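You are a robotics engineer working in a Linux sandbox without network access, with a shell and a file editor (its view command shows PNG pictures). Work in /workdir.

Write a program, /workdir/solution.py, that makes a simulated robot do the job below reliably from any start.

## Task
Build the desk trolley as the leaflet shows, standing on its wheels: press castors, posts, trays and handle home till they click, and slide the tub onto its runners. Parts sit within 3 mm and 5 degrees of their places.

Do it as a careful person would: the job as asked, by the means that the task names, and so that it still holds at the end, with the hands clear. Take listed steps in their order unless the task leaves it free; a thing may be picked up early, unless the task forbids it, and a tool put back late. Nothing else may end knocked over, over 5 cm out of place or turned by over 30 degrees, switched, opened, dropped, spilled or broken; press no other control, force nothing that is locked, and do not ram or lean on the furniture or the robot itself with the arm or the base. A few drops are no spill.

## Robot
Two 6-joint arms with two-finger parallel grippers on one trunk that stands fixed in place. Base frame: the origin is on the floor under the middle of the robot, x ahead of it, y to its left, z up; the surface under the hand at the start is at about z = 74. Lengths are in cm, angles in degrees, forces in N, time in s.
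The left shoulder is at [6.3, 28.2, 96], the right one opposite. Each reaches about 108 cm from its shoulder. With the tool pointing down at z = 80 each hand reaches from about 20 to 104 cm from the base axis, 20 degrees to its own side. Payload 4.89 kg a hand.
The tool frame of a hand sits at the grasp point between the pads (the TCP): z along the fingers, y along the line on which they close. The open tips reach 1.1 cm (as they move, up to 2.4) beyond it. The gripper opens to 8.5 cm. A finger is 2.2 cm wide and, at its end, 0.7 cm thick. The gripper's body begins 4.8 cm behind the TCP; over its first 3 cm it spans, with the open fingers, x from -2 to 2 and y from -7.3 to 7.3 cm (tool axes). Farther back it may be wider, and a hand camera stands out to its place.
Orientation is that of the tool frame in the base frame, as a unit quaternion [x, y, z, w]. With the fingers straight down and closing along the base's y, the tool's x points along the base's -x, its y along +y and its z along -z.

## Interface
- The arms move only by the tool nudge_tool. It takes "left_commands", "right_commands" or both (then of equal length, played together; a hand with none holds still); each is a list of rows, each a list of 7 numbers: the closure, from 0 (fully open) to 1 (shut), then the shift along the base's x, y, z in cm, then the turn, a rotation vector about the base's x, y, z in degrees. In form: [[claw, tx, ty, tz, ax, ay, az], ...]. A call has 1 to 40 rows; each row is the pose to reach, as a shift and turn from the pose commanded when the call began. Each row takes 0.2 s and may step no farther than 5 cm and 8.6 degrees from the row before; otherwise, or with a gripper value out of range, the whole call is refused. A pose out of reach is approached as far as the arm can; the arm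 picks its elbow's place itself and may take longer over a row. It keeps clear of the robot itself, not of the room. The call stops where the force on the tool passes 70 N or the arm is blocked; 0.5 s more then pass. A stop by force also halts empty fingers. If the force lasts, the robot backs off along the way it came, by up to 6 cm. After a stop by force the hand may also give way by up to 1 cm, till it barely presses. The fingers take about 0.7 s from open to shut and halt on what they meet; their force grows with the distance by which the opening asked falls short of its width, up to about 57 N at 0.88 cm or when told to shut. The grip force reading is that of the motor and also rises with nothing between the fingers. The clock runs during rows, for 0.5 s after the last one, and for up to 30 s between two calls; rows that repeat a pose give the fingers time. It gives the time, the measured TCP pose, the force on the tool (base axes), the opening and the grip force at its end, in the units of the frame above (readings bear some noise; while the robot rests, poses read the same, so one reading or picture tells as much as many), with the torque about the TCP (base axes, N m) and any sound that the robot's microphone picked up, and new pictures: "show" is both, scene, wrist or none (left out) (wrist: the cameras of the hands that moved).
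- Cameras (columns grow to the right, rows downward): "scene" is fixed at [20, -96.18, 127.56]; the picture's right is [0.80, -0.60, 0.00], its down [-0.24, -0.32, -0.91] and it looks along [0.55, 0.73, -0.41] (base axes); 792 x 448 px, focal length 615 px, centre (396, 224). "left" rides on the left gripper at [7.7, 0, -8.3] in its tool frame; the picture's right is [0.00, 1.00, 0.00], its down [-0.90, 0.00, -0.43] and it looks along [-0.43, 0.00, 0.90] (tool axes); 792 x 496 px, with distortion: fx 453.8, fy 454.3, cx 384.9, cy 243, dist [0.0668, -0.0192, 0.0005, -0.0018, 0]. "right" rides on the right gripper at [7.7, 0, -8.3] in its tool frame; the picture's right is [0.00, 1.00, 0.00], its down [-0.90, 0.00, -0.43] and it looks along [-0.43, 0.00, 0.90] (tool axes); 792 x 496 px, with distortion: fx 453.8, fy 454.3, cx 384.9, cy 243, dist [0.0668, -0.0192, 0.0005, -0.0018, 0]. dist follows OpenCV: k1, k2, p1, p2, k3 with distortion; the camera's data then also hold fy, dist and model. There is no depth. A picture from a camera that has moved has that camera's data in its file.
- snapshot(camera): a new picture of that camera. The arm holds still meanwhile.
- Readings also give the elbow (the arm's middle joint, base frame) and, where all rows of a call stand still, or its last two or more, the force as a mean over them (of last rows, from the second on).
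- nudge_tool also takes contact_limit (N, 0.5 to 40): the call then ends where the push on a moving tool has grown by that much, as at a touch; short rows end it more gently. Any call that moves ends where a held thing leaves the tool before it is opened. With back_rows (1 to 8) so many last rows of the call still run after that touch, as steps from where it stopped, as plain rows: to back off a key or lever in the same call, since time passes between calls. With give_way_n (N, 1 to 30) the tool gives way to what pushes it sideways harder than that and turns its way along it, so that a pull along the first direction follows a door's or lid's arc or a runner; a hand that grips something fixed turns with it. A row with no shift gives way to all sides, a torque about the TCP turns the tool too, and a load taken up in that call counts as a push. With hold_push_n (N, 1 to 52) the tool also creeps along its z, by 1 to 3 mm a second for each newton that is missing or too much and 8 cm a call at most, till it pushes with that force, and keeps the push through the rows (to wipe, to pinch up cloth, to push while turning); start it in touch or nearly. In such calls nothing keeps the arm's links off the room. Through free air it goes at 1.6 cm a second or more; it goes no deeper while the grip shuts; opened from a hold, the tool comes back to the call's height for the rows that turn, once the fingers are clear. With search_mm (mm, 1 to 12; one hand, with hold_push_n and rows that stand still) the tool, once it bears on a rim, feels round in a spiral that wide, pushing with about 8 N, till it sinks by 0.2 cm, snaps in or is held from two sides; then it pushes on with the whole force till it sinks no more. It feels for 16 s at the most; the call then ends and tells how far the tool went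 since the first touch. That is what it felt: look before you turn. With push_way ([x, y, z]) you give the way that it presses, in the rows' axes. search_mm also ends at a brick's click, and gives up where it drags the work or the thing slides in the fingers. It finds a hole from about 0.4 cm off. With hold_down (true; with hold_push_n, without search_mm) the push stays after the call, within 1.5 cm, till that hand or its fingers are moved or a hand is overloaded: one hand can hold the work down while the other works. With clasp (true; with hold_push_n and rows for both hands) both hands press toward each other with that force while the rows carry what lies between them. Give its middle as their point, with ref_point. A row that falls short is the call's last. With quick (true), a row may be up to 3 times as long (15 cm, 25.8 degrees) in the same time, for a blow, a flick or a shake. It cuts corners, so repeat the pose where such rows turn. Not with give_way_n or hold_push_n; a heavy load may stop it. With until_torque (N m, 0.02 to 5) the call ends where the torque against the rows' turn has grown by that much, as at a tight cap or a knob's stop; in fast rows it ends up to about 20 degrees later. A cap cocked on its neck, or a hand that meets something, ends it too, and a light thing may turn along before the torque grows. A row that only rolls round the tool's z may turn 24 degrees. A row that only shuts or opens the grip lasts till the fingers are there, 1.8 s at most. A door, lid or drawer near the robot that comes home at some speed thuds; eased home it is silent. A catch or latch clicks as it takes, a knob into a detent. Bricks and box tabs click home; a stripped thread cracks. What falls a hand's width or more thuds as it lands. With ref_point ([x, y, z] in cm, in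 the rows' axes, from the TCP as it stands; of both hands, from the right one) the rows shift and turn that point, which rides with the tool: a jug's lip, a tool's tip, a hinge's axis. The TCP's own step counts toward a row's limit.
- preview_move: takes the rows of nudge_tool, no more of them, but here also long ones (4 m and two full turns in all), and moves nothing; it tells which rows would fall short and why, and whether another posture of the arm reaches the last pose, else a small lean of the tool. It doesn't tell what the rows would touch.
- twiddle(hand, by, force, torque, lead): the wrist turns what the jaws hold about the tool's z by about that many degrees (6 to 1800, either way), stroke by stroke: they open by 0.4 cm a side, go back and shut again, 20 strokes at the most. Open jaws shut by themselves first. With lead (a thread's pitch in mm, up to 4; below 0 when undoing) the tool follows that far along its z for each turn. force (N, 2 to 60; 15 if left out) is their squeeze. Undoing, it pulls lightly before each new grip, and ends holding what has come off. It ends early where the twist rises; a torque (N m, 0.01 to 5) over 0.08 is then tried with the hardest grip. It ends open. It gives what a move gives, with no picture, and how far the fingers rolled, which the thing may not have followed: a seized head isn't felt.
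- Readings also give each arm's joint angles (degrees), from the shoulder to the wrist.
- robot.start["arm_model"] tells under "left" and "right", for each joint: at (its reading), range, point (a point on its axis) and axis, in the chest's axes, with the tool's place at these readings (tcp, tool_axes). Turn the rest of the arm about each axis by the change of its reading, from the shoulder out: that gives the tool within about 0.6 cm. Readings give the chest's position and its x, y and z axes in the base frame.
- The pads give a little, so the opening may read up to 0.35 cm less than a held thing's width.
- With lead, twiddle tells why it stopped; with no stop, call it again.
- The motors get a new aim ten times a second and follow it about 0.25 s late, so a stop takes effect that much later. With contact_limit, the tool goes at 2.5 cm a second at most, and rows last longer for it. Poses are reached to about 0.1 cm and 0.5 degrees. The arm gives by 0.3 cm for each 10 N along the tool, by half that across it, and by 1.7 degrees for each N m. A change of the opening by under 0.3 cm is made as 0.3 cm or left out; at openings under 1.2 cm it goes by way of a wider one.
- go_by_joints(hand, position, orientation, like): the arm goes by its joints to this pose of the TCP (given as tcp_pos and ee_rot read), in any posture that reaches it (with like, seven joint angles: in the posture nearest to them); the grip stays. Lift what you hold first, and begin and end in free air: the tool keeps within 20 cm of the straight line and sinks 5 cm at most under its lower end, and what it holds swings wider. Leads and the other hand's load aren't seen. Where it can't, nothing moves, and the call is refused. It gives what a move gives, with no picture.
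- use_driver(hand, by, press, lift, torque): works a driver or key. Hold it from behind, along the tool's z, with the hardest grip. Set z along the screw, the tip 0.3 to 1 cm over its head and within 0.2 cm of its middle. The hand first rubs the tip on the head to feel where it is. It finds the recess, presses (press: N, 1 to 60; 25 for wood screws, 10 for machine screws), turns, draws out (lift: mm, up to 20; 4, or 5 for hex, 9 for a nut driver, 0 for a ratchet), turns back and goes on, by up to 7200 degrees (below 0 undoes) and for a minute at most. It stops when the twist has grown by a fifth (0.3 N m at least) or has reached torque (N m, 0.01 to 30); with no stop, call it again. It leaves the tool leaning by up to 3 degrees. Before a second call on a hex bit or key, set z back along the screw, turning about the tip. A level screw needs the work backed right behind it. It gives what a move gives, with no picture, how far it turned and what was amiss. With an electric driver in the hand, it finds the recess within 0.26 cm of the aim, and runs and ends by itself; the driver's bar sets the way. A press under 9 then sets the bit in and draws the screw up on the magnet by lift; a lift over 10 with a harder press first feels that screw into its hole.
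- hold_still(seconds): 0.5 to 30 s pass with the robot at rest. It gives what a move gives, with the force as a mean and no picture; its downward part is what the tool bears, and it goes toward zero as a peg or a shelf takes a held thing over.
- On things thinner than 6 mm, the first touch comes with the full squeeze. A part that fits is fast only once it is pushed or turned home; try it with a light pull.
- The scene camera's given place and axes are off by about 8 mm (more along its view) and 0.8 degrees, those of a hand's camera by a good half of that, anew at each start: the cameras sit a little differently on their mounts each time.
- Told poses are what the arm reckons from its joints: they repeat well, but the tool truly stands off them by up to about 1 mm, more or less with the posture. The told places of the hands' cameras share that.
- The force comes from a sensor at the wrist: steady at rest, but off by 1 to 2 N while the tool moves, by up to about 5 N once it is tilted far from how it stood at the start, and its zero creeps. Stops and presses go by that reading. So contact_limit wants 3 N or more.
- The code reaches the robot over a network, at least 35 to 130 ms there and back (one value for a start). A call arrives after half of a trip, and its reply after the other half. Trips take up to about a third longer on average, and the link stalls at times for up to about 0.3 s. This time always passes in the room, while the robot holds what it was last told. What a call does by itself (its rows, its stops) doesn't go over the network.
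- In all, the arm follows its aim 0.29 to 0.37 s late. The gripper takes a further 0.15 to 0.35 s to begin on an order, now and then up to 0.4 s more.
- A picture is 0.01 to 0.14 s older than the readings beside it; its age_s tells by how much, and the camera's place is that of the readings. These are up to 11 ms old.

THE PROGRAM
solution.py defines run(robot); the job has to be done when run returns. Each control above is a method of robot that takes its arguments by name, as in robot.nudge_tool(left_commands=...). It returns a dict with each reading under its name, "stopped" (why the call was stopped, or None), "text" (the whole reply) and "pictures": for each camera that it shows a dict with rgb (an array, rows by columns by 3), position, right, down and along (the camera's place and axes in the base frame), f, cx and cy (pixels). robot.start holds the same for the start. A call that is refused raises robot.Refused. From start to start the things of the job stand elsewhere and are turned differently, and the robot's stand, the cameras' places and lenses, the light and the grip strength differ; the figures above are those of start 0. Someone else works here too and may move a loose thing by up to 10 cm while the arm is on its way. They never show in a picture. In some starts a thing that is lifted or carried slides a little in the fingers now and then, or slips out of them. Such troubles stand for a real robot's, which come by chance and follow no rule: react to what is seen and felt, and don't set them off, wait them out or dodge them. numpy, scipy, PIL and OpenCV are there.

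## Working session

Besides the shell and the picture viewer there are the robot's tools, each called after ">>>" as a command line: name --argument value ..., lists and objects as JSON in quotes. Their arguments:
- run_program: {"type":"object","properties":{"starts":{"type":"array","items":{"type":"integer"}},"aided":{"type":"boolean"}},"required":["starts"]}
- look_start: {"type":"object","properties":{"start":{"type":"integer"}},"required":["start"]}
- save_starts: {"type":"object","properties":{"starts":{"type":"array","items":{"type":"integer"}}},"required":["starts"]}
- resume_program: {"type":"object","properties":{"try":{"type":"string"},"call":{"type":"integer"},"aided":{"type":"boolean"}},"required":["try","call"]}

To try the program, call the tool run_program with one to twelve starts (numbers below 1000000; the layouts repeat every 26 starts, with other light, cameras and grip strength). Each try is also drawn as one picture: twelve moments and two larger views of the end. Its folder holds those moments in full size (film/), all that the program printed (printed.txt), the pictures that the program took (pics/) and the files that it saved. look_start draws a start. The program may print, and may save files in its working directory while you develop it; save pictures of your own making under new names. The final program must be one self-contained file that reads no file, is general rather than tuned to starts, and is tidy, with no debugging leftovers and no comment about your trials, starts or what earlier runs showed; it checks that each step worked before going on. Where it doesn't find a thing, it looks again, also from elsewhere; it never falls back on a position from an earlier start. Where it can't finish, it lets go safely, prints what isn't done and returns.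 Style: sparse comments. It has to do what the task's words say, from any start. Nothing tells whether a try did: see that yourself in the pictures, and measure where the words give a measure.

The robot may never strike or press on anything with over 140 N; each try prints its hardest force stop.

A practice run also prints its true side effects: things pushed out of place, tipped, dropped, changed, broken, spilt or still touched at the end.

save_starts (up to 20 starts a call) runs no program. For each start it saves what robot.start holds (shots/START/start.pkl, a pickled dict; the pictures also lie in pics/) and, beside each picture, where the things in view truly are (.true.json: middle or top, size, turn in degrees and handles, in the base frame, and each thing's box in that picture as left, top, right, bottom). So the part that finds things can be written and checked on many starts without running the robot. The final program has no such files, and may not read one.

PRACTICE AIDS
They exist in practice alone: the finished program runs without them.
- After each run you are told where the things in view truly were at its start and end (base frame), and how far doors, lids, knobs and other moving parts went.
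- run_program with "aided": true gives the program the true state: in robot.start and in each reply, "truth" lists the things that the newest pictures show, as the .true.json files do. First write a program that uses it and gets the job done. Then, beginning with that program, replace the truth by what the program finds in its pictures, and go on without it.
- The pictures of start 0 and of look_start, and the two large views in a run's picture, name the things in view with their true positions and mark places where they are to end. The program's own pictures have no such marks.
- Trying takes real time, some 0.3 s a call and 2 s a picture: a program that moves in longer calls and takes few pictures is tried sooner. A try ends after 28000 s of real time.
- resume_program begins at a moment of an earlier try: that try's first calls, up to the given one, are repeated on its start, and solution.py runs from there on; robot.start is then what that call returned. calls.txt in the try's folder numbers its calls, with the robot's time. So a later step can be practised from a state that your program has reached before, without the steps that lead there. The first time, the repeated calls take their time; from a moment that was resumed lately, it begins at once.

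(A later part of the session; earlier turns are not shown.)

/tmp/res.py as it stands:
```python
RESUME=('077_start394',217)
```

>>> run_program --starts '[411,413,417,419,422,423,424,425,426,427,428,429]' --aided true

```text
start 411: the program ran to its end; ended at 2350 s after 1296 calls; force stops 0; side effects: none; picture: runs/082_start411/film.png
truly, at the start (base frame, cm): desk trolley base middle [86.5, -21.5, 75.3], turned -90.0 degrees; small hanging tub middle [78.6, -57.2, 75.8], turned 92.0 degrees; small castor middle [84.0, -43.9, 74.7], turned 122.0 degrees; small castor middle [97.5, -13.9, 74.7], turned -35.0 degrees; small castor middle [88.1, -39.6, 74.7], turned -134.0 degrees; small castor middle [68.7, -20.1, 74.7], turned 91.0 degrees; short post middle [74.6, 20.9, 79.5], turned -95.0 degrees; short post middle [74.2, 15.9, 79.5], turned -95.0 degrees; short post middle [73.8, 11.0, 79.5], turned -95.0 degrees; short post middle [73.3, 6.0, 79.5], turned -95.0 degrees; desk trolley shelf middle [91.6, 15.0, 75.3], turned -92.0 degrees; desk trolley top middle [101.5, -51.2, 75.8], turned -64.0 degrees; small push handle middle [86.5, -5.7, 75.9], turned 96.0 degrees; short post middle [80.0, 20.5, 79.5], turned -95.0 degrees; short post middle [79.6, 15.5, 79.5], turned -95.0 degrees; short post middle [79.1, 10.5, 79.5], turned -95.0 degrees
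truly, at the end (base frame, cm): desk trolley base middle [83.7, -19.4, 80.4], turned 94.0 degrees; small hanging tub middle [83.7, -19.4, 97.0], turned 94.0 degrees; small castor middle [77.4, -10.6, 78.2], turned 141.0 degrees; short post middle [77.5, -10.6, 95.5], turned 59.0 degrees; short post middle [78.6, -29.0, 95.5], turned 43.0 degrees; short post middle [77.4, -10.6, 85.4], turned -17.0 degrees; short post middle [78.6, -29.0, 85.4], turned 133.0 degrees; desk trolley shelf middle [83.7, -19.4, 90.5], turned -86.0 degrees; desk trolley top middle [83.7, -19.4, 100.1], turned -86.0 degrees; small push handle middle [84.4, -29.8, 104.4], turned -86.0 degrees; short post middle [88.8, -9.9, 95.5], turned 176.0 degrees; short post middle [88.8, -9.9, 85.4], turned 90.0 degrees; short post middle [90.0, -28.2, 85.4], turned -107.0 degrees; castor block middle [74.5, -42.0, 74.8], turned -90.0 degrees
truly, parts that move: small castor wheel turns from 0 (shut) to 360 (open) degrees: -0.2 at the start, -0.2 to -0.2 on the way, -0.2 at the end; small castor hood turns from 0 (shut) to 360 (open) degrees: 97.9 at the start, -154 to 98.7 on the way, -69.5 at the end
the fingers missed the castor
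the castor slipped out of the fingers
the handle slipped out of the fingers
the shelf slipped out of the fingers
the top slipped out of the fingers
the handle slipped out of the fingers
the tub slipped out of the fingers
The trolley is built.

start 413: the program ran to its end; ended at 2643 s after 1469 calls; force stops 0; side effects: none; picture: runs/082_start413/film.png
truly, at the start (base frame, cm): desk trolley base middle [86.5, -21.5, 75.3], turned -90.0 degrees; small hanging tub middle [88.9, -67.5, 75.8], turned -9.0 degrees; small castor middle [93.1, -48.3, 74.7], turned 156.0 degrees; small castor middle [89.3, -37.2, 74.7], turned -61.0 degrees; small castor middle [71.0, -22.7, 74.7], turned 36.0 degrees; small castor middle [98.1, -36.1, 74.7], turned -30.0 degrees; short post middle [76.6, 17.6, 79.5], turned -88.0 degrees; short post middle [76.8, 12.6, 79.5], turned -88.0 degrees; short post middle [76.9, 7.6, 79.5], turned -88.0 degrees; short post middle [77.0, 2.6, 79.5], turned -88.0 degrees; desk trolley shelf middle [98.5, 17.3, 75.3], turned 77.0 degrees; desk trolley top middle [109.0, -49.5, 75.8], turned -89.0 degrees; small push handle middle [100.8, -15.7, 75.7], turned -151.0 degrees; short post middle [82.0, 17.8, 79.5], turned -88.0 degrees; short post middle [82.2, 12.8, 79.5], turned -88.0 degrees; short post middle [82.3, 7.8, 79.5], turned -88.0 degrees
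truly, at the end (base frame, cm): desk trolley base middle [84.7, -21.6, 80.4], turned 89.0 degrees; small hanging tub middle [84.8, -21.6, 97.0], turned 89.0 degrees; short post middle [79.2, -12.3, 95.5], turned -72.0 degrees; short post middle [78.8, -30.7, 95.5], turned -150.0 degrees; short post middle [79.2, -12.3, 85.4], turned -164.0 degrees; short post middle [78.8, -30.7, 85.4], turned 98.0 degrees; desk trolley shelf middle [84.7, -21.7, 90.5], turned 89.0 degrees; desk trolley top middle [84.7, -21.7, 100.1], turned -91.0 degrees; small push handle middle [84.5, -32.1, 104.4], turned -91.0 degrees; short post middle [90.2, -31.0, 95.5], turned 178.0 degrees; short post middle [90.6, -12.6, 85.4], turned -48.0 degrees; short post middle [90.2, -31.0, 85.4], turned 57.0 degrees; castor block middle [74.5, -42.1, 74.8], turned -91.0 degrees
the castor is not where it was
the castor slipped out of the fingers
the castor slipped out of the fingers
the handle slipped out of the fingers
the base slipped out of the fingers
the top slipped out of the fingers
the handle slipped out of the fingers
The trolley is built.

start 417: the program ran to its end; ended at 2050 s after 1171 calls; force stops 0; side effects: none; picture: runs/082_start417/film.png
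truly, at the start (base frame, cm): desk trolley base middle [86.5, -11.5, 75.3], turned -90.0 degrees; small hanging tub middle [78.9, -60.9, 75.8], turned 1.0 degrees; small castor middle [74.2, -17.1, 74.7], turned -139.0 degrees; small castor middle [84.2, -47.3, 74.7], turned 51.0 degrees; small castor middle [70.7, -10.1, 74.7], turned 41.0 degrees; short post middle [72.2, 31.8, 79.5], turned -80.0 degrees; short post middle [73.0, 26.9, 79.5], turned -80.0 degrees; short post middle [73.9, 22.0, 79.5], turned -80.0 degrees; short post middle [74.7, 17.0, 79.5], turned -80.0 degrees; desk trolley shelf middle [95.5, 31.6, 75.3], turned -105.0 degrees; desk trolley top middle [97.8, -44.2, 75.8], turned -81.0 degrees; small push handle middle [99.2, -0.3, 75.7], turned 176.0 degrees; short post middle [77.5, 32.7, 79.5], turned -80.0 degrees; short post middle [78.3, 27.8, 79.5], turned -80.0 degrees; short post middle [79.2, 22.9, 79.5], turned -80.0 degrees; short post middle [80.0, 18.0, 79.5], turned -80.0 degrees
truly, at the end (base frame, cm): desk trolley base middle [80.1, -11.5, 80.4], turned 90.0 degrees; small hanging tub middle [78.9, -60.9, 75.8], turned 1.0 degrees; small castor middle [85.9, -2.3, 78.2], turned 46.0 degrees; small castor middle [85.7, -20.7, 78.2], turned -50.0 degrees; small castor middle [74.5, -2.3, 78.2], turned 138.0 degrees; short post middle [74.5, -2.3, 95.5], turned 69.0 degrees; short post middle [85.7, -20.7, 95.5], turned -165.0 degrees; short post middle [74.5, -2.3, 85.4], turned -6.0 degrees; short post middle [74.3, -20.7, 85.4], turned 39.0 degrees; desk trolley shelf middle [80.1, -11.5, 90.5], turned -90.0 degrees; desk trolley top middle [80.1, -11.5, 100.1], turned -90.0 degrees; small push handle middle [100.2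, 1.5, 75.7], turned -142.0 degrees; short post middle [74.3, -20.6, 95.5], turned -42.0 degrees; short post middle [85.9, -2.3, 85.4], turned -37.0 degrees; short post middle [85.7, -20.7, 85.4], turned 179.0 degrees; castor block middle [74.5, -32.0, 74.8], turned -90.0 degrees
truly, parts that move: small castor wheel turns from 0 (shut) to 360 (open) degrees: -1 at the start, -20.6 to 37.3 on the way, 12.5 at the end; small castor hood turns from 0 (shut) to 360 (open) degrees: 0 at the start, -48.9 to 95.1 on the way, -48.9 at the end; small castor hood turns from 0 (shut) to 360 (open) degrees: 12.3 at the start, 12.3 to 12.3 on the way, 12.3 at the end; small castor hood turns from 0 (shut) to 360 (open) degrees: 94.8 at the start, 94.8 to 94.8 on the way, 94.8 at the end; small castor hood turns from 0 (shut) to 360 (open) degrees: 12.1 at the start, -3.7 to 12.1 on the way, -3.7 at the end; small castor hood turns from 0 (shut) to 360 (open) degrees: 95.1 at the start, 95.1 to 95.1 on the way, 95.1 at the end; small castor hood turns from 0 (shut) to 360 (open) degrees: -5.3 at the start, -6 to -3.7 on the way, -6 at the end; small castor hood turns from 0 (shut) to 360 (open) degrees: 90.8 at the start, 90.8 to 91.4 on the way, 91.4 at the end
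the castor slipped out of the fingers
the castor slipped out of the fingers
the handle slipped out of the fingers
the shelf slipped out of the fingers
the top slipped out of the fingers
the handle can't be gripped where it lies
the handle can't be gripped where it lies
the handle can't be gripped where it lies
the handle can't be gripped where it lies
the handle can't be gripped where it lies
the handle can't be gripped where it lies
the handle can't be gripped where it lies
Not done: 1 x handle, 1 x tub

start 419: the program ran to its end; ended at 2516 s after 1337 calls; force stops 0; side effects: dt tub on the floor; picture: runs/082_start419/film.png
truly, at the start (base frame, cm): desk trolley base middle [81.5, -6.5, 75.3], turned -90.0 degrees; small hanging tub middle [69.8, -50.0, 75.8], turned 84.0 degrees; small castor middle [63.5, -6.1, 74.7], turned 136.0 degrees; small castor middle [78.0, -25.3, 74.8], turned 178.0 degrees; small castor middle [69.2, -17.7, 74.7], turned -13.0 degrees; small castor middle [94.4, -25.0, 74.7], turned -105.0 degrees; short post middle [66.6, 38.8, 79.5], turned -96.0 degrees; short post middle [66.1, 33.8, 79.5], turned -96.0 degrees; short post middle [65.5, 28.9, 79.5], turned -96.0 degrees; short post middle [64.9, 23.9, 79.5], turned -96.0 degrees; desk trolley shelf middle [91.0, 33.7, 75.3], turned -139.0 degrees; desk trolley top middle [92.1, -41.1, 75.8], turned -17.0 degrees; small push handle middle [95.2, 1.0, 75.7], turned 163.0 degrees; short post middle [72.0, 38.2, 79.5], turned -96.0 degrees; short post middle [71.4, 33.2, 79.5], turned -96.0 degrees; short post middle [70.9, 28.3, 79.5], turned -96.0 degrees
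truly, at the end (base frame, cm): desk trolley base middle [78.7, -6.3, 80.4], turned 92.0 degrees; small castor middle [72.7, 2.7, 78.2], turned 129.0 degrees; short post middle [72.7, 2.7, 95.5], turned 131.0 degrees; short post middle [84.6, -15.3, 95.5], turned -140.0 degrees; short post middle [72.7, 2.7, 85.4], turned 70.0 degrees; short post middle [73.2, -15.7, 85.4], turned -7.0 degrees; desk trolley shelf middle [78.7, -6.3, 90.5], turned -88.0 degrees; desk trolley top middle [78.7, -6.3, 100.1], turned -88.0 degrees; small push handle middle [79.0, -16.7, 104.4], turned -88.0 degrees; short post middle [73.2, -15.7, 95.5], turned -7.0 degrees; short post middle [84.1, 3.0, 85.4], turned -5.0 degrees; short post middle [84.6, -15.3, 85.4], turned 43.0 degrees; post block middle [68.5, 31.1, 74.9], turned -96.0 degrees; castor block middle [69.5, -27.0, 74.8], turned -90.0 degrees
the castor slipped out of the fingers
the castor slipped out of the fingers
the handle slipped out of the fingers
the shelf slipped out of the fingers
the top slipped out of the fingers
the handle slipped out of the fingers
the tub slipped out of the fingers
no tub is in view
no tub is in view
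no tub is in view
no tub is in view
no tub is in view
no tub is in view
Not done: 1 x tub

start 422: the program ran to its end; ended at 2073 s after 1141 calls; force stops 0; side effects: none; picture: runs/082_start422/film.png
truly, at the start (base frame, cm): desk trolley base middle [86.5, -6.5, 75.3], turned -90.0 degrees; small hanging tub middle [80.6, -48.2, 75.8], turned -99.0 degrees; small castor middle [88.3, -32.4, 74.7], turned 53.0 degrees; small castor middle [67.8, 2.0, 74.7], turned -177.0 degrees; small castor middle [70.3, -39.5, 74.7], turned -81.0 degrees; short post middle [71.2, 33.1, 79.5], turned -85.0 degrees; short post middle [71.6, 28.1, 79.5], turned -85.0 degrees; short post middle [72.0, 23.1, 79.5], turned -85.0 degrees; short post middle [72.4, 18.1, 79.5], turned -85.0 degrees; desk trolley shelf middle [96.4, 29.3, 75.3], turned -27.0 degrees; desk trolley top middle [101.1, -42.4, 75.8], turned -68.0 degrees; small push handle middle [67.0, -8.3, 75.7], turned 176.0 degrees; short post middle [76.6, 33.5, 79.5], turned -85.0 degrees; short post middle [77.0, 28.5, 79.5], turned -85.0 degrees; short post middle [77.4, 23.6, 79.5], turned -85.0 degrees; short post middle [77.8, 18.6, 79.5], turned -85.0 degrees
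truly, at the end (base frame, cm): desk trolley base middle [84.6, -6.5, 80.4], turned 89.0 degrees; small hanging tub middle [84.7, -6.5, 97.0], turned -91.0 degrees; small castor middle [78.8, -15.6, 78.2], turned -136.0 degrees; small castor middle [79.1, 2.8, 78.2], turned 129.0 degrees; short post middle [79.0, 2.8, 95.5], turned 2.0 degrees; short post middle [79.1, 2.8, 85.4], turned -134.0 degrees; desk trolley shelf middle [84.6, -6.5, 90.5], turned -91.0 degrees; desk trolley top middle [84.6, -6.5, 100.1], turned -91.0 degrees; small push handle middle [84.5, -16.9, 104.4], turned -91.0 degrees; short post middle [90.4, 2.7, 95.5], turned -56.0 degrees; short post middle [90.5, 2.6, 85.4], turned 152.0 degrees; short post middle [90.2, -15.7, 85.4], turned -13.0 degrees; castor block middle [74.5, -27.0, 74.8], turned -90.0 degrees
truly, parts that move: small castor wheel turns from 0 (shut) to 360 (open) degrees: -1 at the start, -1 to 83.1 on the way, 71.8 at the end; small castor hood turns from 0 (shut) to 360 (open) degrees: -147 at the start, -197.1 to 118.8 on the way, 110.8 at the end
the handle slipped out of the fingers
the shelf slipped out of the fingers
the handle slipped out of the fingers
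the tub slipped out of the fingers
The trolley is built.

start 423: the program ran to its end; ended at 2421 s after 1363 calls; force stops 0; side effects: none; picture: runs/082_start423/film.png
truly, at the start (base frame, cm): desk trolley base middle [81.5, -6.5, 75.3], turned -90.0 degrees; small hanging tub middle [70.2, -48.2, 75.8], turned 65.0 degrees; small castor middle [66.2, -1.3, 74.7], turned -55.0 degrees; small castor middle [68.6, 4.2, 74.6], turned 99.0 degrees; small castor middle [78.3, -23.9, 74.7], turned 96.0 degrees; small castor middle [92.6, -6.7, 75.3], turned -164.0 degrees; short post middle [63.7, 35.4, 79.5], turned -85.0 degrees; short post middle [64.2, 30.5, 79.5], turned -85.0 degrees; short post middle [64.6, 25.5, 79.5], turned -85.0 degrees; short post middle [65.1, 20.5, 79.5], turned -85.0 degrees; desk trolley shelf middle [99.2, 21.8, 75.3], turned -5.0 degrees; desk trolley top middle [89.0, -39.6, 75.8], turned -86.0 degrees; small push handle middle [82.2, 14.8, 75.9], turned -168.0 degrees; short post middle [69.1, 35.9, 79.5], turned -85.0 degrees; short post middle [69.6, 30.9, 79.5], turned -85.0 degrees; short post middle [70.0, 26.0, 79.5], turned -85.0 degrees
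truly, at the end (base frame, cm): desk trolley base middle [77.5, -8.7, 80.4], turned 100.0 degrees; small hanging tub middle [77.5, -8.7, 97.0], turned -80.0 degrees; small castor middle [70.2, -0.7, 78.2], turned 145.0 degrees; small castor middle [73.5, -18.8, 78.2], turned -125.0 degrees; short post middle [70.2, -0.7, 95.5], turned -32.0 degrees; short post middle [73.5, -18.8, 95.5], turned 30.0 degrees; short post middle [70.2, -0.7, 85.4], turned 32.0 degrees; short post middle [73.5, -18.8, 85.4], turned -149.0 degrees; desk trolley shelf middle [77.5, -8.7, 90.5], turned 100.0 degrees; desk trolley top middle [77.5, -8.7, 100.1], turned -80.0 degrees; small push handle middle [79.4, -18.9, 104.4], turned -80.0 degrees; short post middle [81.4, 1.4, 95.5], turned -166.0 degrees; short post middle [84.7, -16.7, 95.5], turned -2.0 degrees; short post middle [81.4, 1.4, 85.4], turned -58.0 degrees; short post middle [84.7, -16.7, 85.4], turned 29.0 degrees; post block middle [67.3, 28.3, 74.9], turned -85.0 degrees
the castor slipped out of the fingers
the shelf slipped out of the fingers
the top slipped out of the fingers
the handle slipped out of the fingers
the tub slipped out of the fingers
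The trolley is built.

start 424: the program ran to its end; ended at 1911 s after 1064 calls; force stops 0; side effects: none; picture: runs/082_start424/film.png
truly, at the start (base frame, cm): desk trolley base middle [86.5, -21.5, 75.3], turned -90.0 degrees; small hanging tub middle [77.9, -65.5, 75.8], turned 176.0 degrees; small castor middle [89.5, -37.1, 74.7], turned -84.0 degrees; small castor middle [67.9, -28.6, 74.7], turned -6.0 degrees; small castor middle [83.2, -34.7, 74.7], turned 160.0 degrees; small castor middle [76.2, -55.3, 74.7], turned -146.0 degrees; short post middle [70.1, 17.5, 79.5], turned -92.0 degrees; short post middle [69.9, 12.5, 79.5], turned -92.0 degrees; short post middle [69.8, 7.5, 79.5], turned -92.0 degrees; short post middle [69.6, 2.5, 79.5], turned -92.0 degrees; desk trolley shelf middle [97.9, 17.9, 75.3], turned 7.0 degrees; desk trolley top middle [101.6, -54.4, 75.8], turned -14.0 degrees; small push handle middle [78.1, -6.0, 78.3], turned -89.0 degrees; short post middle [75.5, 17.3, 79.5], turned -92.0 degrees; short post middle [75.3, 12.3, 79.5], turned -92.0 degrees; short post middle [75.1, 7.3, 79.5], turned -92.0 degrees
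truly, at the end (base frame, cm): desk trolley base middle [83.7, -21.8, 80.4], turned 91.0 degrees; small hanging tub middle [83.7, -21.9, 97.0], turned -90.0 degrees; small castor middle [77.9, -12.7, 78.2], turned 129.0 degrees; short post middle [77.9, -12.7, 95.5], turned -119.0 degrees; short post middle [78.1, -31.1, 95.5], turned -104.0 degrees; short post middle [77.9, -12.7, 85.4], turned -134.0 degrees; short post middle [78.1, -31.1, 85.4], turned -179.0 degrees; desk trolley shelf middle [83.7, -21.8, 90.5], turned -89.0 degrees; desk trolley top middle [83.7, -21.8, 100.1], turned -89.0 degrees; small push handle middle [83.8, -32.3, 104.4], turned -89.0 degrees; short post middle [89.5, -31.0, 95.5], turned -46.0 degrees; short post middle [89.3, -12.6, 85.4], turned -135.0 degrees; short post middle [89.5, -31.0, 85.4], turned 150.0 degrees; castor block middle [74.5, -42.0, 74.8], turned -90.0 degrees; small castor hood middle [77.7, -30.5, 76.2], turned to 99.2 degrees (shut 0.0, open 360.0)
truly, parts that move: small castor hood turns from 0 (shut) to 360 (open) degrees: 99 at the start, -130.5 to 114.2 on the way, 99.2 at the end; small castor wheel turns from 0 (shut) to 360 (open) degrees: 26.4 at the start, 26.4 to 26.4 on the way, 26.4 at the end
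the shelf slipped out of the fingers
the top slipped out of the fingers
the tub slipped out of the fingers
The trolley is built.

start 425: the program ran to its end; ended at 2214 s after 1188 calls; force stops 0; side effects: none; picture: runs/082_start425/film.png
truly, at the start (base frame, cm): desk trolley base middle [76.5, -6.5, 75.3], turned -90.0 degrees; small hanging tub middle [65.5, -45.9, 75.8], turned -122.0 degrees; small castor middle [86.1, -22.1, 75.3], turned -124.0 degrees; small castor middle [56.9, -26.7, 74.7], turned 112.0 degrees; small castor middle [65.1, -8.3, 74.7], turned 83.0 degrees; short post middle [60.0, 34.6, 79.5], turned -83.0 degrees; short post middle [60.7, 29.7, 79.5], turned -83.0 degrees; short post middle [61.3, 24.7, 79.5], turned -83.0 degrees; short post middle [62.0, 19.8, 79.5], turned -83.0 degrees; desk trolley shelf middle [82.9, 29.5, 75.3], turned 108.0 degrees; desk trolley top middle [85.5, -36.8, 75.8], turned -106.0 degrees; small push handle middle [61.8, 6.2, 76.0], turned 18.0 degrees; short post middle [65.4, 35.3, 79.5], turned -83.0 degrees; short post middle [66.0, 30.4, 79.5], turned -83.0 degrees; short post middle [66.7, 25.4, 79.5], turned -83.0 degrees; short post middle [67.3, 20.5, 79.5], turned -83.0 degrees
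truly, at the end (base frame, cm): desk trolley base middle [74.7, -5.9, 80.4], turned 92.0 degrees; small hanging tub middle [74.8, -5.9, 97.0], turned 93.0 degrees; small castor middle [69.4, -15.4, 78.2], turned -178.0 degrees; short post middle [68.7, 3.0, 95.5], turned -21.0 degrees; short post middle [69.4, -15.4, 95.5], turned 69.0 degrees; short post middle [68.7, 3.0, 85.4], turned -37.0 degrees; short post middle [69.4, -15.4, 85.4], turned -110.0 degrees; desk trolley shelf middle [74.7, -5.9, 90.5], turned 92.0 degrees; desk trolley top middle [74.7, -5.9, 100.1], turned -88.0 degrees; small push handle middle [75.1, -16.3, 104.4], turned -88.0 degrees; short post middle [80.1, 3.5, 95.5], turned 54.0 degrees; short post middle [80.1, 3.5, 85.4], turned -125.0 degrees; short post middle [80.8, -14.9, 85.3], turned -66.0 degrees; post block middle [63.7, 27.6, 74.9], turned -83.0 degrees; castor block middle [64.5, -27.0, 74.8], turned -90.0 degrees
truly, parts that move: small castor wheel turns from 0 (shut) to 360 (open) degrees: 2.2 at the start, -33 to 85.2 on the way, -23.9 at the end; small castor hood turns from 0 (shut) to 360 (open) degrees: -0.2 at the start, -105.2 to 64.5 on the way, -23.8 at the end; small castor hood turns from 0 (shut) to 360 (open) degrees: -6.7 at the start, -8.7 to -6.7 on the way, -8.6 at the end; small castor hood turns from 0 (shut) to 360 (open) degrees: 41.5 at the start, 41.5 to 42.1 on the way, 41.8 at the end; small castor hood turns from 0 (shut) to 360 (open) degrees: -74 at the start, -76.7 to -74 on the way, -76.7 at the end; small castor hood turns from 0 (shut) to 360 (open) degrees: -81.7 at the start, -83.5 to -81.7 on the way, -83.1 at the end; small castor hood turns from 0 (shut) to 360 (open) degrees: 41.6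 at the start, 38.9 to 45.6 on the way, 45.5 at the end; small castor hood turns from 0 (shut) to 360 (open) degrees: -84.5 at the start, -89.2 to -84.5 on the way, -89.2 at the end
the castor slipped out of the fingers
the handle slipped out of the fingers
the shelf slipped out of the fingers
the handle slipped out of the fingers
the tub slipped out of the fingers
The trolley is built.

start 426: the program ran to its end; ended at 1842 s after 1101 calls; force stops 0; side effects: none; picture: runs/082_start426/film.png
truly, at the start (base frame, cm): desk trolley base middle [86.5, -6.5, 75.3], turned -90.0 degrees; small hanging tub middle [81.7, -48.5, 75.8], turned -90.0 degrees; small castor middle [99.3, -28.8, 74.7], turned 152.0 degrees; small castor middle [87.4, -25.9, 74.7], turned -66.0 degrees; small castor middle [69.5, -3.3, 74.7], turned -34.0 degrees; small castor middle [90.9, -21.0, 74.6], turned 65.0 degrees; short post middle [71.1, 39.0, 79.5], turned -98.0 degrees; short post middle [70.3, 34.0, 79.5], turned -98.0 degrees; short post middle [69.6, 29.1, 79.5], turned -98.0 degrees; short post middle [68.9, 24.1, 79.5], turned -98.0 degrees; desk trolley shelf middle [101.3, 36.0, 75.3], turned -42.0 degrees; desk trolley top middle [107.9, -40.6, 75.8], turned -175.0 degrees; small push handle middle [87.7, 10.2, 78.3], turned -106.0 degrees; short post middle [76.4, 38.2, 79.5], turned -98.0 degrees; short post middle [75.7, 33.2, 79.5], turned -98.0 degrees; short post middle [75.0, 28.3, 79.5], turned -98.0 degrees
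truly, at the end (base frame, cm): desk trolley base middle [84.0, -5.8, 80.4], turned 89.0 degrees; small hanging tub middle [83.9, -5.9, 97.0], turned -92.0 degrees; small castor middle [78.4, 3.5, 78.2], turned 131.0 degrees; small castor middle [78.1, -14.9, 78.2], turned -18.0 degrees; short post middle [78.5, 3.5, 95.5], turned -8.0 degrees; short post middle [89.5, -15.1, 95.5], turned 139.0 degrees; short post middle [78.4, 3.5, 85.4], turned -68.0 degrees; short post middle [78.1, -14.9, 85.4], turned -25.0 degrees; desk trolley shelf middle [84.0, -5.8, 90.5], turned -91.0 degrees; desk trolley top middle [84.0, -5.8, 100.1], turned -91.0 degrees; small push handle middle [83.7, -16.2, 104.4], turned -91.0 degrees; short post middle [78.1, -14.9, 95.5], turned -52.0 degrees; short post middle [89.9, 3.3, 95.5], turned -145.0 degrees; short post middle [89.8, 3.3, 85.4], turned -54.0 degrees; short post middle [89.5, -15.1, 85.4], turned -70.0 degrees; post block middle [72.6, 31.2, 74.9], turned -98.0 degrees
the shelf slipped out of the fingers
the handle slipped out of the fingers
the tub slipped out of the fingers
The trolley is built.

start 427: the program ran to its end; ended at 1986 s after 1163 calls; force stops 0; side effects: dt tub on the floor; picture: runs/082_start427/film.png
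truly, at the start (base frame, cm): desk trolley base middle [86.5, -6.5, 75.3], turned -90.0 degrees; small hanging tub middle [81.3, -46.9, 75.8], turned -81.0 degrees; small castor middle [73.0, -16.8, 74.7], turned 162.0 degrees; small castor middle [75.6, -6.2, 74.7], turned -92.0 degrees; small castor middle [76.4, -2.2, 74.7], turned -150.0 degrees; short post middle [73.6, 38.6, 79.5], turned -89.0 degrees; short post middle [73.8, 33.6, 79.5], turned -89.0 degrees; short post middle [73.9, 28.6, 79.5], turned -89.0 degrees; short post middle [74.0, 23.6, 79.5], turned -89.0 degrees; desk trolley shelf middle [97.1, 28.4, 75.3], turned -102.0 degrees; desk trolley top middle [105.2, -42.0, 75.8], turned -150.0 degrees; small push handle middle [67.7, 5.1, 75.4], turned -130.0 degrees; short post middle [79.0, 38.7, 79.5], turned -89.0 degrees; short post middle [79.2, 33.7, 79.5], turned -89.0 degrees; short post middle [79.3, 28.7, 79.5], turned -89.0 degrees; short post middle [79.4, 23.7, 79.5], turned -89.0 degrees
truly, at the end (base frame, cm): desk trolley base middle [83.8, -6.4, 80.4], turned 90.0 degrees; small castor middle [89.5, -15.7, 78.2], turned -46.0 degrees; small castor middle [89.6, 2.7, 78.2], turned 39.0 degrees; small castor middle [78.2, 2.8, 78.2], turned 134.0 degrees; short post middle [78.2, 2.8, 95.5], turned 76.0 degrees; short post middle [89.5, -15.7, 95.5], turned -77.0 degrees; short post middle [78.2, 2.8, 85.4], turned -35.0 degrees; short post middle [89.5, -15.7, 85.4], turned -65.0 degrees; desk trolley shelf middle [83.8, -6.4, 90.5], turned -90.0 degrees; desk trolley top middle [83.8, -6.4, 100.1], turned -90.0 degrees; small push handle middle [83.7, -16.9, 104.4], turned -90.0 degrees; short post middle [78.1, -15.6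, 95.5], turned 11.0 degrees; short post middle [89.6, 2.7, 95.5], turned -23.0 degrees; short post middle [78.1, -15.6, 85.4], turned 42.0 degrees; short post middle [89.6, 2.7, 85.4], turned 173.0 degrees; post block middle [76.5, 31.1, 74.9], turned -89.0 degrees
truly, parts that move: small castor wheel turns from 0 (shut) to 360 (open) degrees: 20.2 at the start, 5 to 80.4 on the way, 57.3 at the end; small castor hood turns from 0 (shut) to 360 (open) degrees: 98.5 at the start, -128.4 to 112.9 on the way, -5.6 at the end; small castor hood turns from 0 (shut) to 360 (open) degrees: 0.7 at the start, 0 to 1 on the way, 0.1 at the end; small castor hood turns from 0 (shut) to 360 (open) degrees: -41.6 at the start, -46.7 to -41.6 on the way, -46.7 at the end; small castor hood turns from 0 (shut) to 360 (open) degrees: 0.1 at the start, 0.1 to 3.2 on the way, 3.1 at the end; small castor hood turns from 0 (shut) to 360 (open) degrees: -41.9 at the start, -41.9 to -41.9 on the way, -41.9 at the end; small castor hood turns from 0 (shut) to 360 (open) degrees: -41.9 at the start, -42.8 to -41.9 on the way, -42.8 at the end; small castor hood turns from 0 (shut) to 360 (open) degrees: 93.7 at the start, 93.7 to 93.7 on the way, 93.7 at the end
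the handle slipped out of the fingers
the shelf slipped out of the fingers
the top slipped out of the fingers
the tub slipped out of the fingers
no tub is in view
no tub is in view
no tub is in view
no tub is in view
no tub is in view
no tub is in view
Not done: 1 x tub

start 428: the program ran to its end; ended at 2159 s after 1102 calls; force stops 0; side effects: dt handle on the floor; picture: runs/082_start428/film.png
truly, at the start (base frame, cm): desk trolley base middle [81.5, -6.5, 75.3], turned -90.0 degrees; small hanging tub middle [74.6, -45.2, 75.8], turned -126.0 degrees; small castor middle [64.9, -16.2, 74.7], turned -66.0 degrees; small castor middle [84.0, -25.5, 74.7], turned 87.0 degrees; small castor middle [69.1, -12.3, 74.7], turned -101.0 degrees; small castor middle [69.3, 0.0, 74.7], turned 154.0 degrees; short post middle [71.5, 32.9, 79.5], turned -86.0 degrees; short post middle [71.8, 27.9, 79.5], turned -86.0 degrees; short post middle [72.1, 22.9, 79.5], turned -86.0 degrees; short post middle [72.5, 17.9, 79.5], turned -86.0 degrees; desk trolley shelf middle [90.1, 19.1, 75.3], turned -86.0 degrees; desk trolley top middle [97.8, -36.0, 75.8], turned 77.0 degrees; small push handle middle [70.9, 8.8, 78.3], turned -89.0 degrees; short post middle [76.9, 33.2, 79.5], turned -86.0 degrees; short post middle [77.2, 28.2, 79.5], turned -86.0 degrees; short post middle [77.5, 23.2, 79.5], turned -86.0 degrees
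truly, at the end (base frame, cm): desk trolley base middle [78.6, -4.4, 80.4], turned 96.0 degrees; small hanging tub middle [73.8, -46.0, 75.8], turned -121.0 degrees; small castor middle [72.0, 4.1, 78.2], turned 148.0 degrees; short post middle [72.1, 4.1, 95.5], turned -126.0 degrees; short post middle [85.2, -13.0, 95.5], turned 144.0 degrees; short post middle [72.0, 4.1, 85.4], turned 23.0 degrees; short post middle [73.9, -14.2, 85.4], turned -171.0 degrees; desk trolley shelf middle [78.6, -4.4, 90.5], turned 96.0 degrees; desk trolley top middle [78.6, -4.4, 100.1], turned -84.0 degrees; small push handle middle [52.4, 77.9, 1.7], turned -144.0 degrees; short post middle [83.4, 5.3, 95.5], turned -52.0 degrees; short post middle [73.9, -14.2, 95.5], turned 39.0 degrees; short post middle [83.4, 5.3, 85.4], turned 39.0 degrees; short post middle [85.2, -13.0, 85.4], turned 131.0 degrees; castor block middle [69.5, -27.0, 74.8], turned -90.0 degrees
truly, parts that move: small castor wheel turns from 0 (shut) to 360 (open) degrees: -0.4 at the start, -0.4 to -0.4 on the way, -0.4 at the end; small castor hood turns from 0 (shut) to 360 (open) degrees: 0 at the start, -164.6 to 102.2 on the way, 25.4 at the end
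the castor slipped out of the fingers
the fingers missed the castor
the shelf slipped out of the fingers
the top slipped out of the fingers
the handle slipped out of the fingers
no handle is in view
no handle is in view
no handle is in view
no handle is in view
no handle is in view
no handle is in view
Not done: 1 x handle, 1 x tub

start 429: the program ran to its end; ended at 1791 s after 1063 calls; force stops 0; side effects: none; picture: runs/082_start429/film.png
truly, at the start (base frame, cm): desk trolley base middle [86.5, -16.5, 75.3], turned -90.0 degrees; small hanging tub middle [73.9, -53.4, 75.8], turned -91.0 degrees; small castor middle [83.6, -32.2, 74.7], turned -125.0 degrees; small castor middle [69.0, -22.9, 74.7], turned -106.0 degrees; small castor middle [72.1, -63.1, 74.7], turned -174.0 degrees; small castor middle [87.7, -31.6, 74.7], turned 74.0 degrees; short post middle [75.3, 24.0, 79.5], turned -103.0 degrees; short post middle [74.2, 19.2, 79.5], turned -103.0 degrees; short post middle [73.1, 14.3, 79.5], turned -103.0 degrees; short post middle [72.0, 9.4, 79.5], turned -103.0 degrees; desk trolley shelf middle [93.2, 19.5, 75.3], turned 93.0 degrees; desk trolley top middle [94.4, -55.3, 75.8], turned 88.0 degrees; small push handle middle [82.3, -0.9, 78.3], turned -89.0 degrees; short post middle [80.5, 22.8, 79.5], turned -103.0 degrees; short post middle [79.4, 18.0, 79.5], turned -103.0 degrees; short post middle [78.3, 13.1, 79.5], turned -103.0 degrees
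truly, at the end (base frame, cm): desk trolley base middle [82.5, -17.2, 80.4], turned 108.0 degrees; small hanging tub middle [73.9, -53.4, 75.8], turned -91.0 degrees; small castor middle [79.8, -27.6, 78.2], turned -123.0 degrees; small castor middle [74.3, -10.1, 78.2], turned 149.0 degrees; short post middle [75.3, 24.0, 79.5], turned -103.0 degrees; short post middle [74.2, 19.2, 79.5], turned -103.0 degrees; short post middle [74.3, -10.1, 85.4], turned -96.0 degrees; short post middle [79.8, -27.6, 85.4], turned -173.0 degrees; desk trolley shelf middle [82.5, -17.2, 90.5], turned 108.0 degrees; desk trolley top middle [94.4, -55.3, 75.8], turned 88.0 degrees; small push handle middle [82.3, -0.9, 78.3], turned -89.0 degrees; short post middle [80.5, 22.8, 79.5], turned -103.0 degrees; short post middle [90.5, -24.4, 95.9], turned 112.0 degrees; short post middle [85.1, -6.7, 85.4], turned -162.0 degrees; castor block middle [74.5, -37.0, 74.8], turned -90.0 degrees
truly, parts that move: small castor hood turns from 0 (shut) to 360 (open) degrees: 131.4 at the start, -220.3 to 145.3 on the way, -211.2 at the end
the shelf slipped out of the fingers
the base is not where it was
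the post didn't click home
there is no free way for the arm
the post didn't click home
the post didn't click home
the post didn't click home
the post is not where it was
Not done: 4 x post, 1 x top, 1 x handle, 1 x tub
```

```bash
cd /workdir/runs; awk '/== step 10/,0' 082_start429/log.txt | grep -vE 'TRUE' | sed -E 's/^\[([0-9]+) p[0-9]+ [0-9]+s\] +/\1 /' | cut -c1-235 | head -90
```

```text
486 == step 10 wall 850
486 mount_tray shelf 1
494 leaning_posts -> [0.24 0.06 0.04] [-0.01 -0.02  0.04] [-0.02 -0.01  0.03] [ 0.21 -0.18  0.03] 2 base(83.44 -16.45 79.13 y-85.0 t0.0) pics [80, 81, 82] scores [0.8, 0.79, 0.77, 0.72, 0.79]
494 steady left   0.0
502 approach -> left base(83.44 -16.50 79.13 y-84.9 t0.1) G(w0.6 o3.0 c0.49) tool (76.63 -14.15 82.97 y95.2 t170.4) pics [83] scores [0.74]
505 close -> 0.65
506 steady -> base(83.43 -16.46 79.13 y-85.1 t0.0) pics [85] scores [0.75]
513 approach -> right base(83.47 -16.51 79.12 y-85.0 t0.1) G(w0.0 o0.0 c0.00) tool (90.07 -25.44 93.34 y95.1 t179.6) pics [86] scores [0.76]
516 bear_on -> (90.05 -25.45 92.63 y95.1 t179.7) [-0.2 -0.1  7. ]
521 bear_on -> (90.07 -25.18 92.55 y95.1 t179.4) [-1.3 -0.3 22. ]
521 relax (90.07 -25.18 92.55 y95.1 t179.4) [-1.3 -0.3 22. ] False
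525 steady right   0.0
536 approach -> right base(83.47 -16.46 79.14 y-84.9 t0.1) G(w0.6 o3.0 c0.29) tool (76.98 -16.89 82.58 y-84.7 t175.1) pics [87] scores [0.75]
539 close -> 0.65
540 steady -> base(83.46 -16.46 79.12 y-84.9 t0.1) pics [89] scores [0.68]
548 approach -> left base(83.50 -16.48 79.20 y-84.6 t0.1) G(w0.0 o0.0 c0.64) tool (87.50 -6.74 93.57 y155.1 t164.0) pics [90] scores [0.69]
551 bear_on -> (87.50 -6.72 92.85 y155.1 t163.8) [0.5 0.  7.9]
556 bear_on -> (87.63 -6.52 92.77 y155.1 t163.3) [-1.3  0.7 20.6]
556 relax (87.63 -6.52 92.77 y155.1 t163.3) [-1.3  0.7 20.6] False
568 leaning_posts -> [0.01 0.07 0.01] [0.03 0.01 0.02] [-0.02 -0.01  0.02] [-0.05 -0.05  0.  ] 0 base(83.47 -16.41 79.14 y-84.6 t0.1) pics [91, 92, 93] scores [0.76, 0.78, 0.79, 0.78, 0.8]
576 approach -> left shelf(93.17 19.56 74.05 y93.0 t0.3) G(w0.6 o3.0 c0.74) tool (86.64 17.59 77.75 y-86.9 t160.3) pics [94] scores [0.8]
578 close -> 0.65
579 DROP shelf(93.18 19.55 76.66 y93.0 t0.3)
581 !! fetch the shelf slipped out of the fingers pics [94] scores [0.8]
581 recover
614 take_stock -> base(83.50 -16.43 79.12 y-84.7 t0.1) top(94.45 -55.29 75.09 y88.2 t0.0) tub(73.92 -53.37 73.99 y88.9 t0.0) handle(82.30 0.43 76.04 y-88.8 t0.3) shelf(92.68 19.74 74.02 y91.7 t0.0) 3 4
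614 mount_tray shelf 1
622 leaning_posts -> [-0.03  0.06  0.04] [-0.03  0.03  0.02] [-0.04  0.01  0.03] [-0.08 -0.06  0.01] 0 base(83.47 -16.40 79.15 y-84.6 t0.1) pics [107, 108, 109] scores [0.75, 0.73, 0.74, 0.76, 0.8]
629 examine -> shelf(92.65 19.71 74.07 y91.6 t0.1) pics [110, 111, 112] scores [0.84]
637 approach -> left shelf(92.61 19.72 74.05 y91.6 t0.3) G(w0.6 o3.0 c0.74) tool (86.10 17.96 77.84 y-88.1 t160.3) pics [113] scores [0.82]
639 close -> 0.65
652 measure -> shelf(83.41 -16.34 92.55 y95.6 t0.2) base(83.44 -16.45 79.13 y-84.8 t0.1) hold [-2.78 -6.48  3.07]  pics [114, 115, 116] scores [0.69, 0.75]
656 dip [0.01 0.05 0.57] [0.4 0.7 0.1]
657 insert -> [0.01 0.01 0.18] [ 0.6 -0.2  1.5] tool (77.14 -18.64 93.21 y-84.7 t160.1)
657 relax (77.14 -18.64 93.21 y-84.7 t160.1) [ 0.6 -0.2  1.5] False
667 lay_in -> (-0.00 0.02 0.16 y0.5 t0.3) pics [117, 118] scores [0.63, 0.8]
667 poke shelf(83.68 -16.49 89.43 y95.6 t0.3) [0.   0.   0.55]
674 approach -> right shelf(83.66 -16.43 89.36 y95.3 t0.2) G(w0.0 o0.0 c0.00) tool (83.66 -16.45 92.95 y-84.8 t179.9) pics [119] scores [0.88]
684 heard: snap
684 relax (83.92 -16.38 91.94 y-84.8 t178.9) [-0.1  0.  42.2] True
686 == step 11 wall 1151
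686 mount_post [9.2 5.7 0. ] 1
695 approach -> right post(79.47 18.03 75.78 y-4.2 t0.1) G(w2.0 o3.6 c0.17) tool (79.41 18.10 83.15 y-94.2 t160.3) pics [120] scores [0.79]
697 close -> 1.96
706 measure -> post(90.22 -25.10 95.16 y-159.9 t0.4) base(83.91 -16.36 79.27 y-84.7 t0.1) hold [2.56 0.   6.87]  pics [121, 122] scores [0.73, 0.74]
711 dip [0.04 0.03 0.68] [-0.3  0.1  7.7]
711 insert -> [0.04 0.03 0.68] [-0.3  0.1  7.7] tool (90.48 -25.00 99.99 y110.2 t159.4)
722 relax (90.03 -25.13 97.31 y111.7 t159.4) [ 0.3 -0.2 30. ] False
725 poke post(90.45 -24.99 91.97 y-159.7 t0.1) [0.   0.   8.55] 
725 steady left   0.0
730 !! approach the base is not where it was pics [123] scores [0.17]
730 recover
758 take_stock -> base(82.16 -17.21 79.11 y-72.1 t0.0) top(94.43 -55.29 75.11 y88.3 t0.0) tub(73.93 -53.35 74.02 y88.9 t0.0) handle(82.30 0.46 76.04 y-88.7 t0.3) 3 4
758 mount_post [9.2 5.7 0. ] 1
758 poke post(90.09 -24.21 91.98 y-160.0 t0.1) [0.   0.   8.55] 
758 steady left   0.0
765 approach -> left base(82.19 -17.24 79.13 y-72.0 t0.2) G(w0.6 o3.0 c0.33) tool (75.05 -16.53 92.67 y107.5 t170.0) pics [136] scores [0.79]
768 close -> 0.65
769 steady -> base(82.20 -17.21 79.10 y-72.2 t0.0) pics [138] scores [0.35]
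776 approach -> right post(89.90 -24.54 91.99 y-159.8 t0.2) G(w0.0 o0.0 c0.32) tool (89.57 -24.59 103.75 y-174.8 t172.1) pics [139] scores [0.63]
788 relax (89.39 -24.57 102.99 y-174.7 t171.3) [-6.  -0.3 55.8] False
792 !! poke the post didn't click home pics [139] scores [0.63]
792 recover
820 take_stock -> base(82.23 -17.23 79.04 y-72.3 t0.0) top(94.43 -55.28 75.11 y88.2 t0.0) tub(73.93 -53.34 74.03 y88.9 t0.0) handle(82.29 0.47 76.03 y-88.8 t0.3) 3 4
820 mount_post [9.2 5.7 0. ] 1
820 poke post(90.22 -24.35 91.99 y-159.9 t0.2) [0.   0.   8.55] 
820 steady left   0.0
827 approach -> left base(82.25 -17.23 79.12 y-72.2 t0.2) G(w0.6 o3.0 c0.65) tool (74.31 -14.05 93.06 y107.9 t170.0) pics [152] scores [0.77]
830 close -> 0.65
831 steady -> base(82.32 -17.21 79.04 y-72.4 t0.0) pics [154] scores [0.76]
832 travel right (45.96 -46.02 103.92 y-170.0 t170.0) -> (89.43 -23.64 109.67 y140.0 t172.2) [  3. -99.] other (74.31 -14.05 93.06 y107.9 t170.0)
832 !! approach there is no free way for the arm pics [154] scores [0.76]
832 recover
862 take_stock -> base(82.28 -17.23 79.13 y-72.3 t0.1) top(94.42 -55.29 75.08 y88.2 t0.1) tub(73.90 -53.36 74.03 y88.9 t0.0) handle(82.28 0.45 76.02 y-88.7 t0.2) 3 4
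862 mount_post [9.2 5.7 0. ] 1
862 poke post(90.15 -24.24 92.00 y-161.3 t0.2) [0.   0.   8.55] 
862 steady left   0.0
869 approach -> left base(82.22 -17.31 79.18 y-72.2 t0.2) G(w0.6 o3.0 c0.57) tool (75.73 -18.47 93.01 y-72.5 t159.9) pics [167] scores [0.81]
872 close -> 0.65
873 steady -> base(82.28 -17.24 79.13 y-72.4 t0.1) pics [169] scores [0.56]
880 approach -> right post(90.07 -24.38 92.01 y-161.3 t0.1) G(w0.0 o0.0 c0.32) tool (89.81 -24.62 103.73 y-131.2 t171.7) pics [170] scores [0.58]
892 relax (89.71 -24.74 102.92 y-131.1 t171.5) [-3.6 -3.4 55.4] False
896 !! poke the post didn't click home pics [170] scores [0.58]
896 recover
924 take_stock -> base(82.31 -17.20 79.12 y-72.4 t0.0) top(94.47 -55.32 75.09 y88.2 t0.1) tub(73.93 -53.34 74.05 y88.9 t0.0) handle(82.29 0.44 76.02 y-88.8 t0.2) 3 4
924 mount_post [9.2 5.7 0. ] 1
924 poke post(90.29 -24.51 92.01 y-161.2 t0.1) [0.   0.   8.55] 
924 steady left   0.0
931 approach -> left base(82.33 -17.19 79.16 y-72.4 t0.1) G(w0.6 o3.0 c0.61) tool (74.97 -15.82 92.94 y107.7 t154.8) pics [183] scores [0.69]
934 close -> 0.65
```

```bash
cd /workdir; ls; wc -l src/*.py; cat dev/b.sh dev/r.sh; ls runs | tail -30
```

```text
dev
pics
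runs
shots
solution.py
src
start0
tmp
   120 src/a_geom.py
   148 src/b_shape.py
    91 src/c_kin.py
   310 src/d_vision.py
   157 src/e_parts.py
   302 src/f_robot.py
   433 src/g_find.py
   279 src/h_look.py
   370 src/i_grasp.py
   679 src/j_job.py
  2889 total
#!/bin/bash
# dev build: all of src plus the given extra files
cd /workdir; python3 - "$@" <<'PY'
import sys,glob
parts=[open(f).read().strip('\n') for f in sorted(glob.glob('src/[a-z]_*.py'))+sys.argv[1:]]
open('solution.py','w').write('\n\n\n'.join(parts)+'\n')
PY
python3 -m py_compile solution.py && rm -rf __pycache__
#!/bin/bash
# build for resume: r.sh RUN CALL ['python statements']
cd /workdir; echo "RESUME=('$(basename runs/$1*)',$2); $3" > /tmp/res.py; dev/b.sh dev/rec.py /tmp/res.py
080_start404
080_start405
080_start406
080_start407
080_start408
080_start409
081_start410
081_start411
081_start412
081_start413
081_start414
081_start415
081_start416
081_start417
081_start418
081_start419
081_start420
081_start421
082_start411
082_start413
082_start417
082_start419
082_start422
082_start423
082_start424
082_start425
082_start426
082_start427
082_start428
082_start429
```

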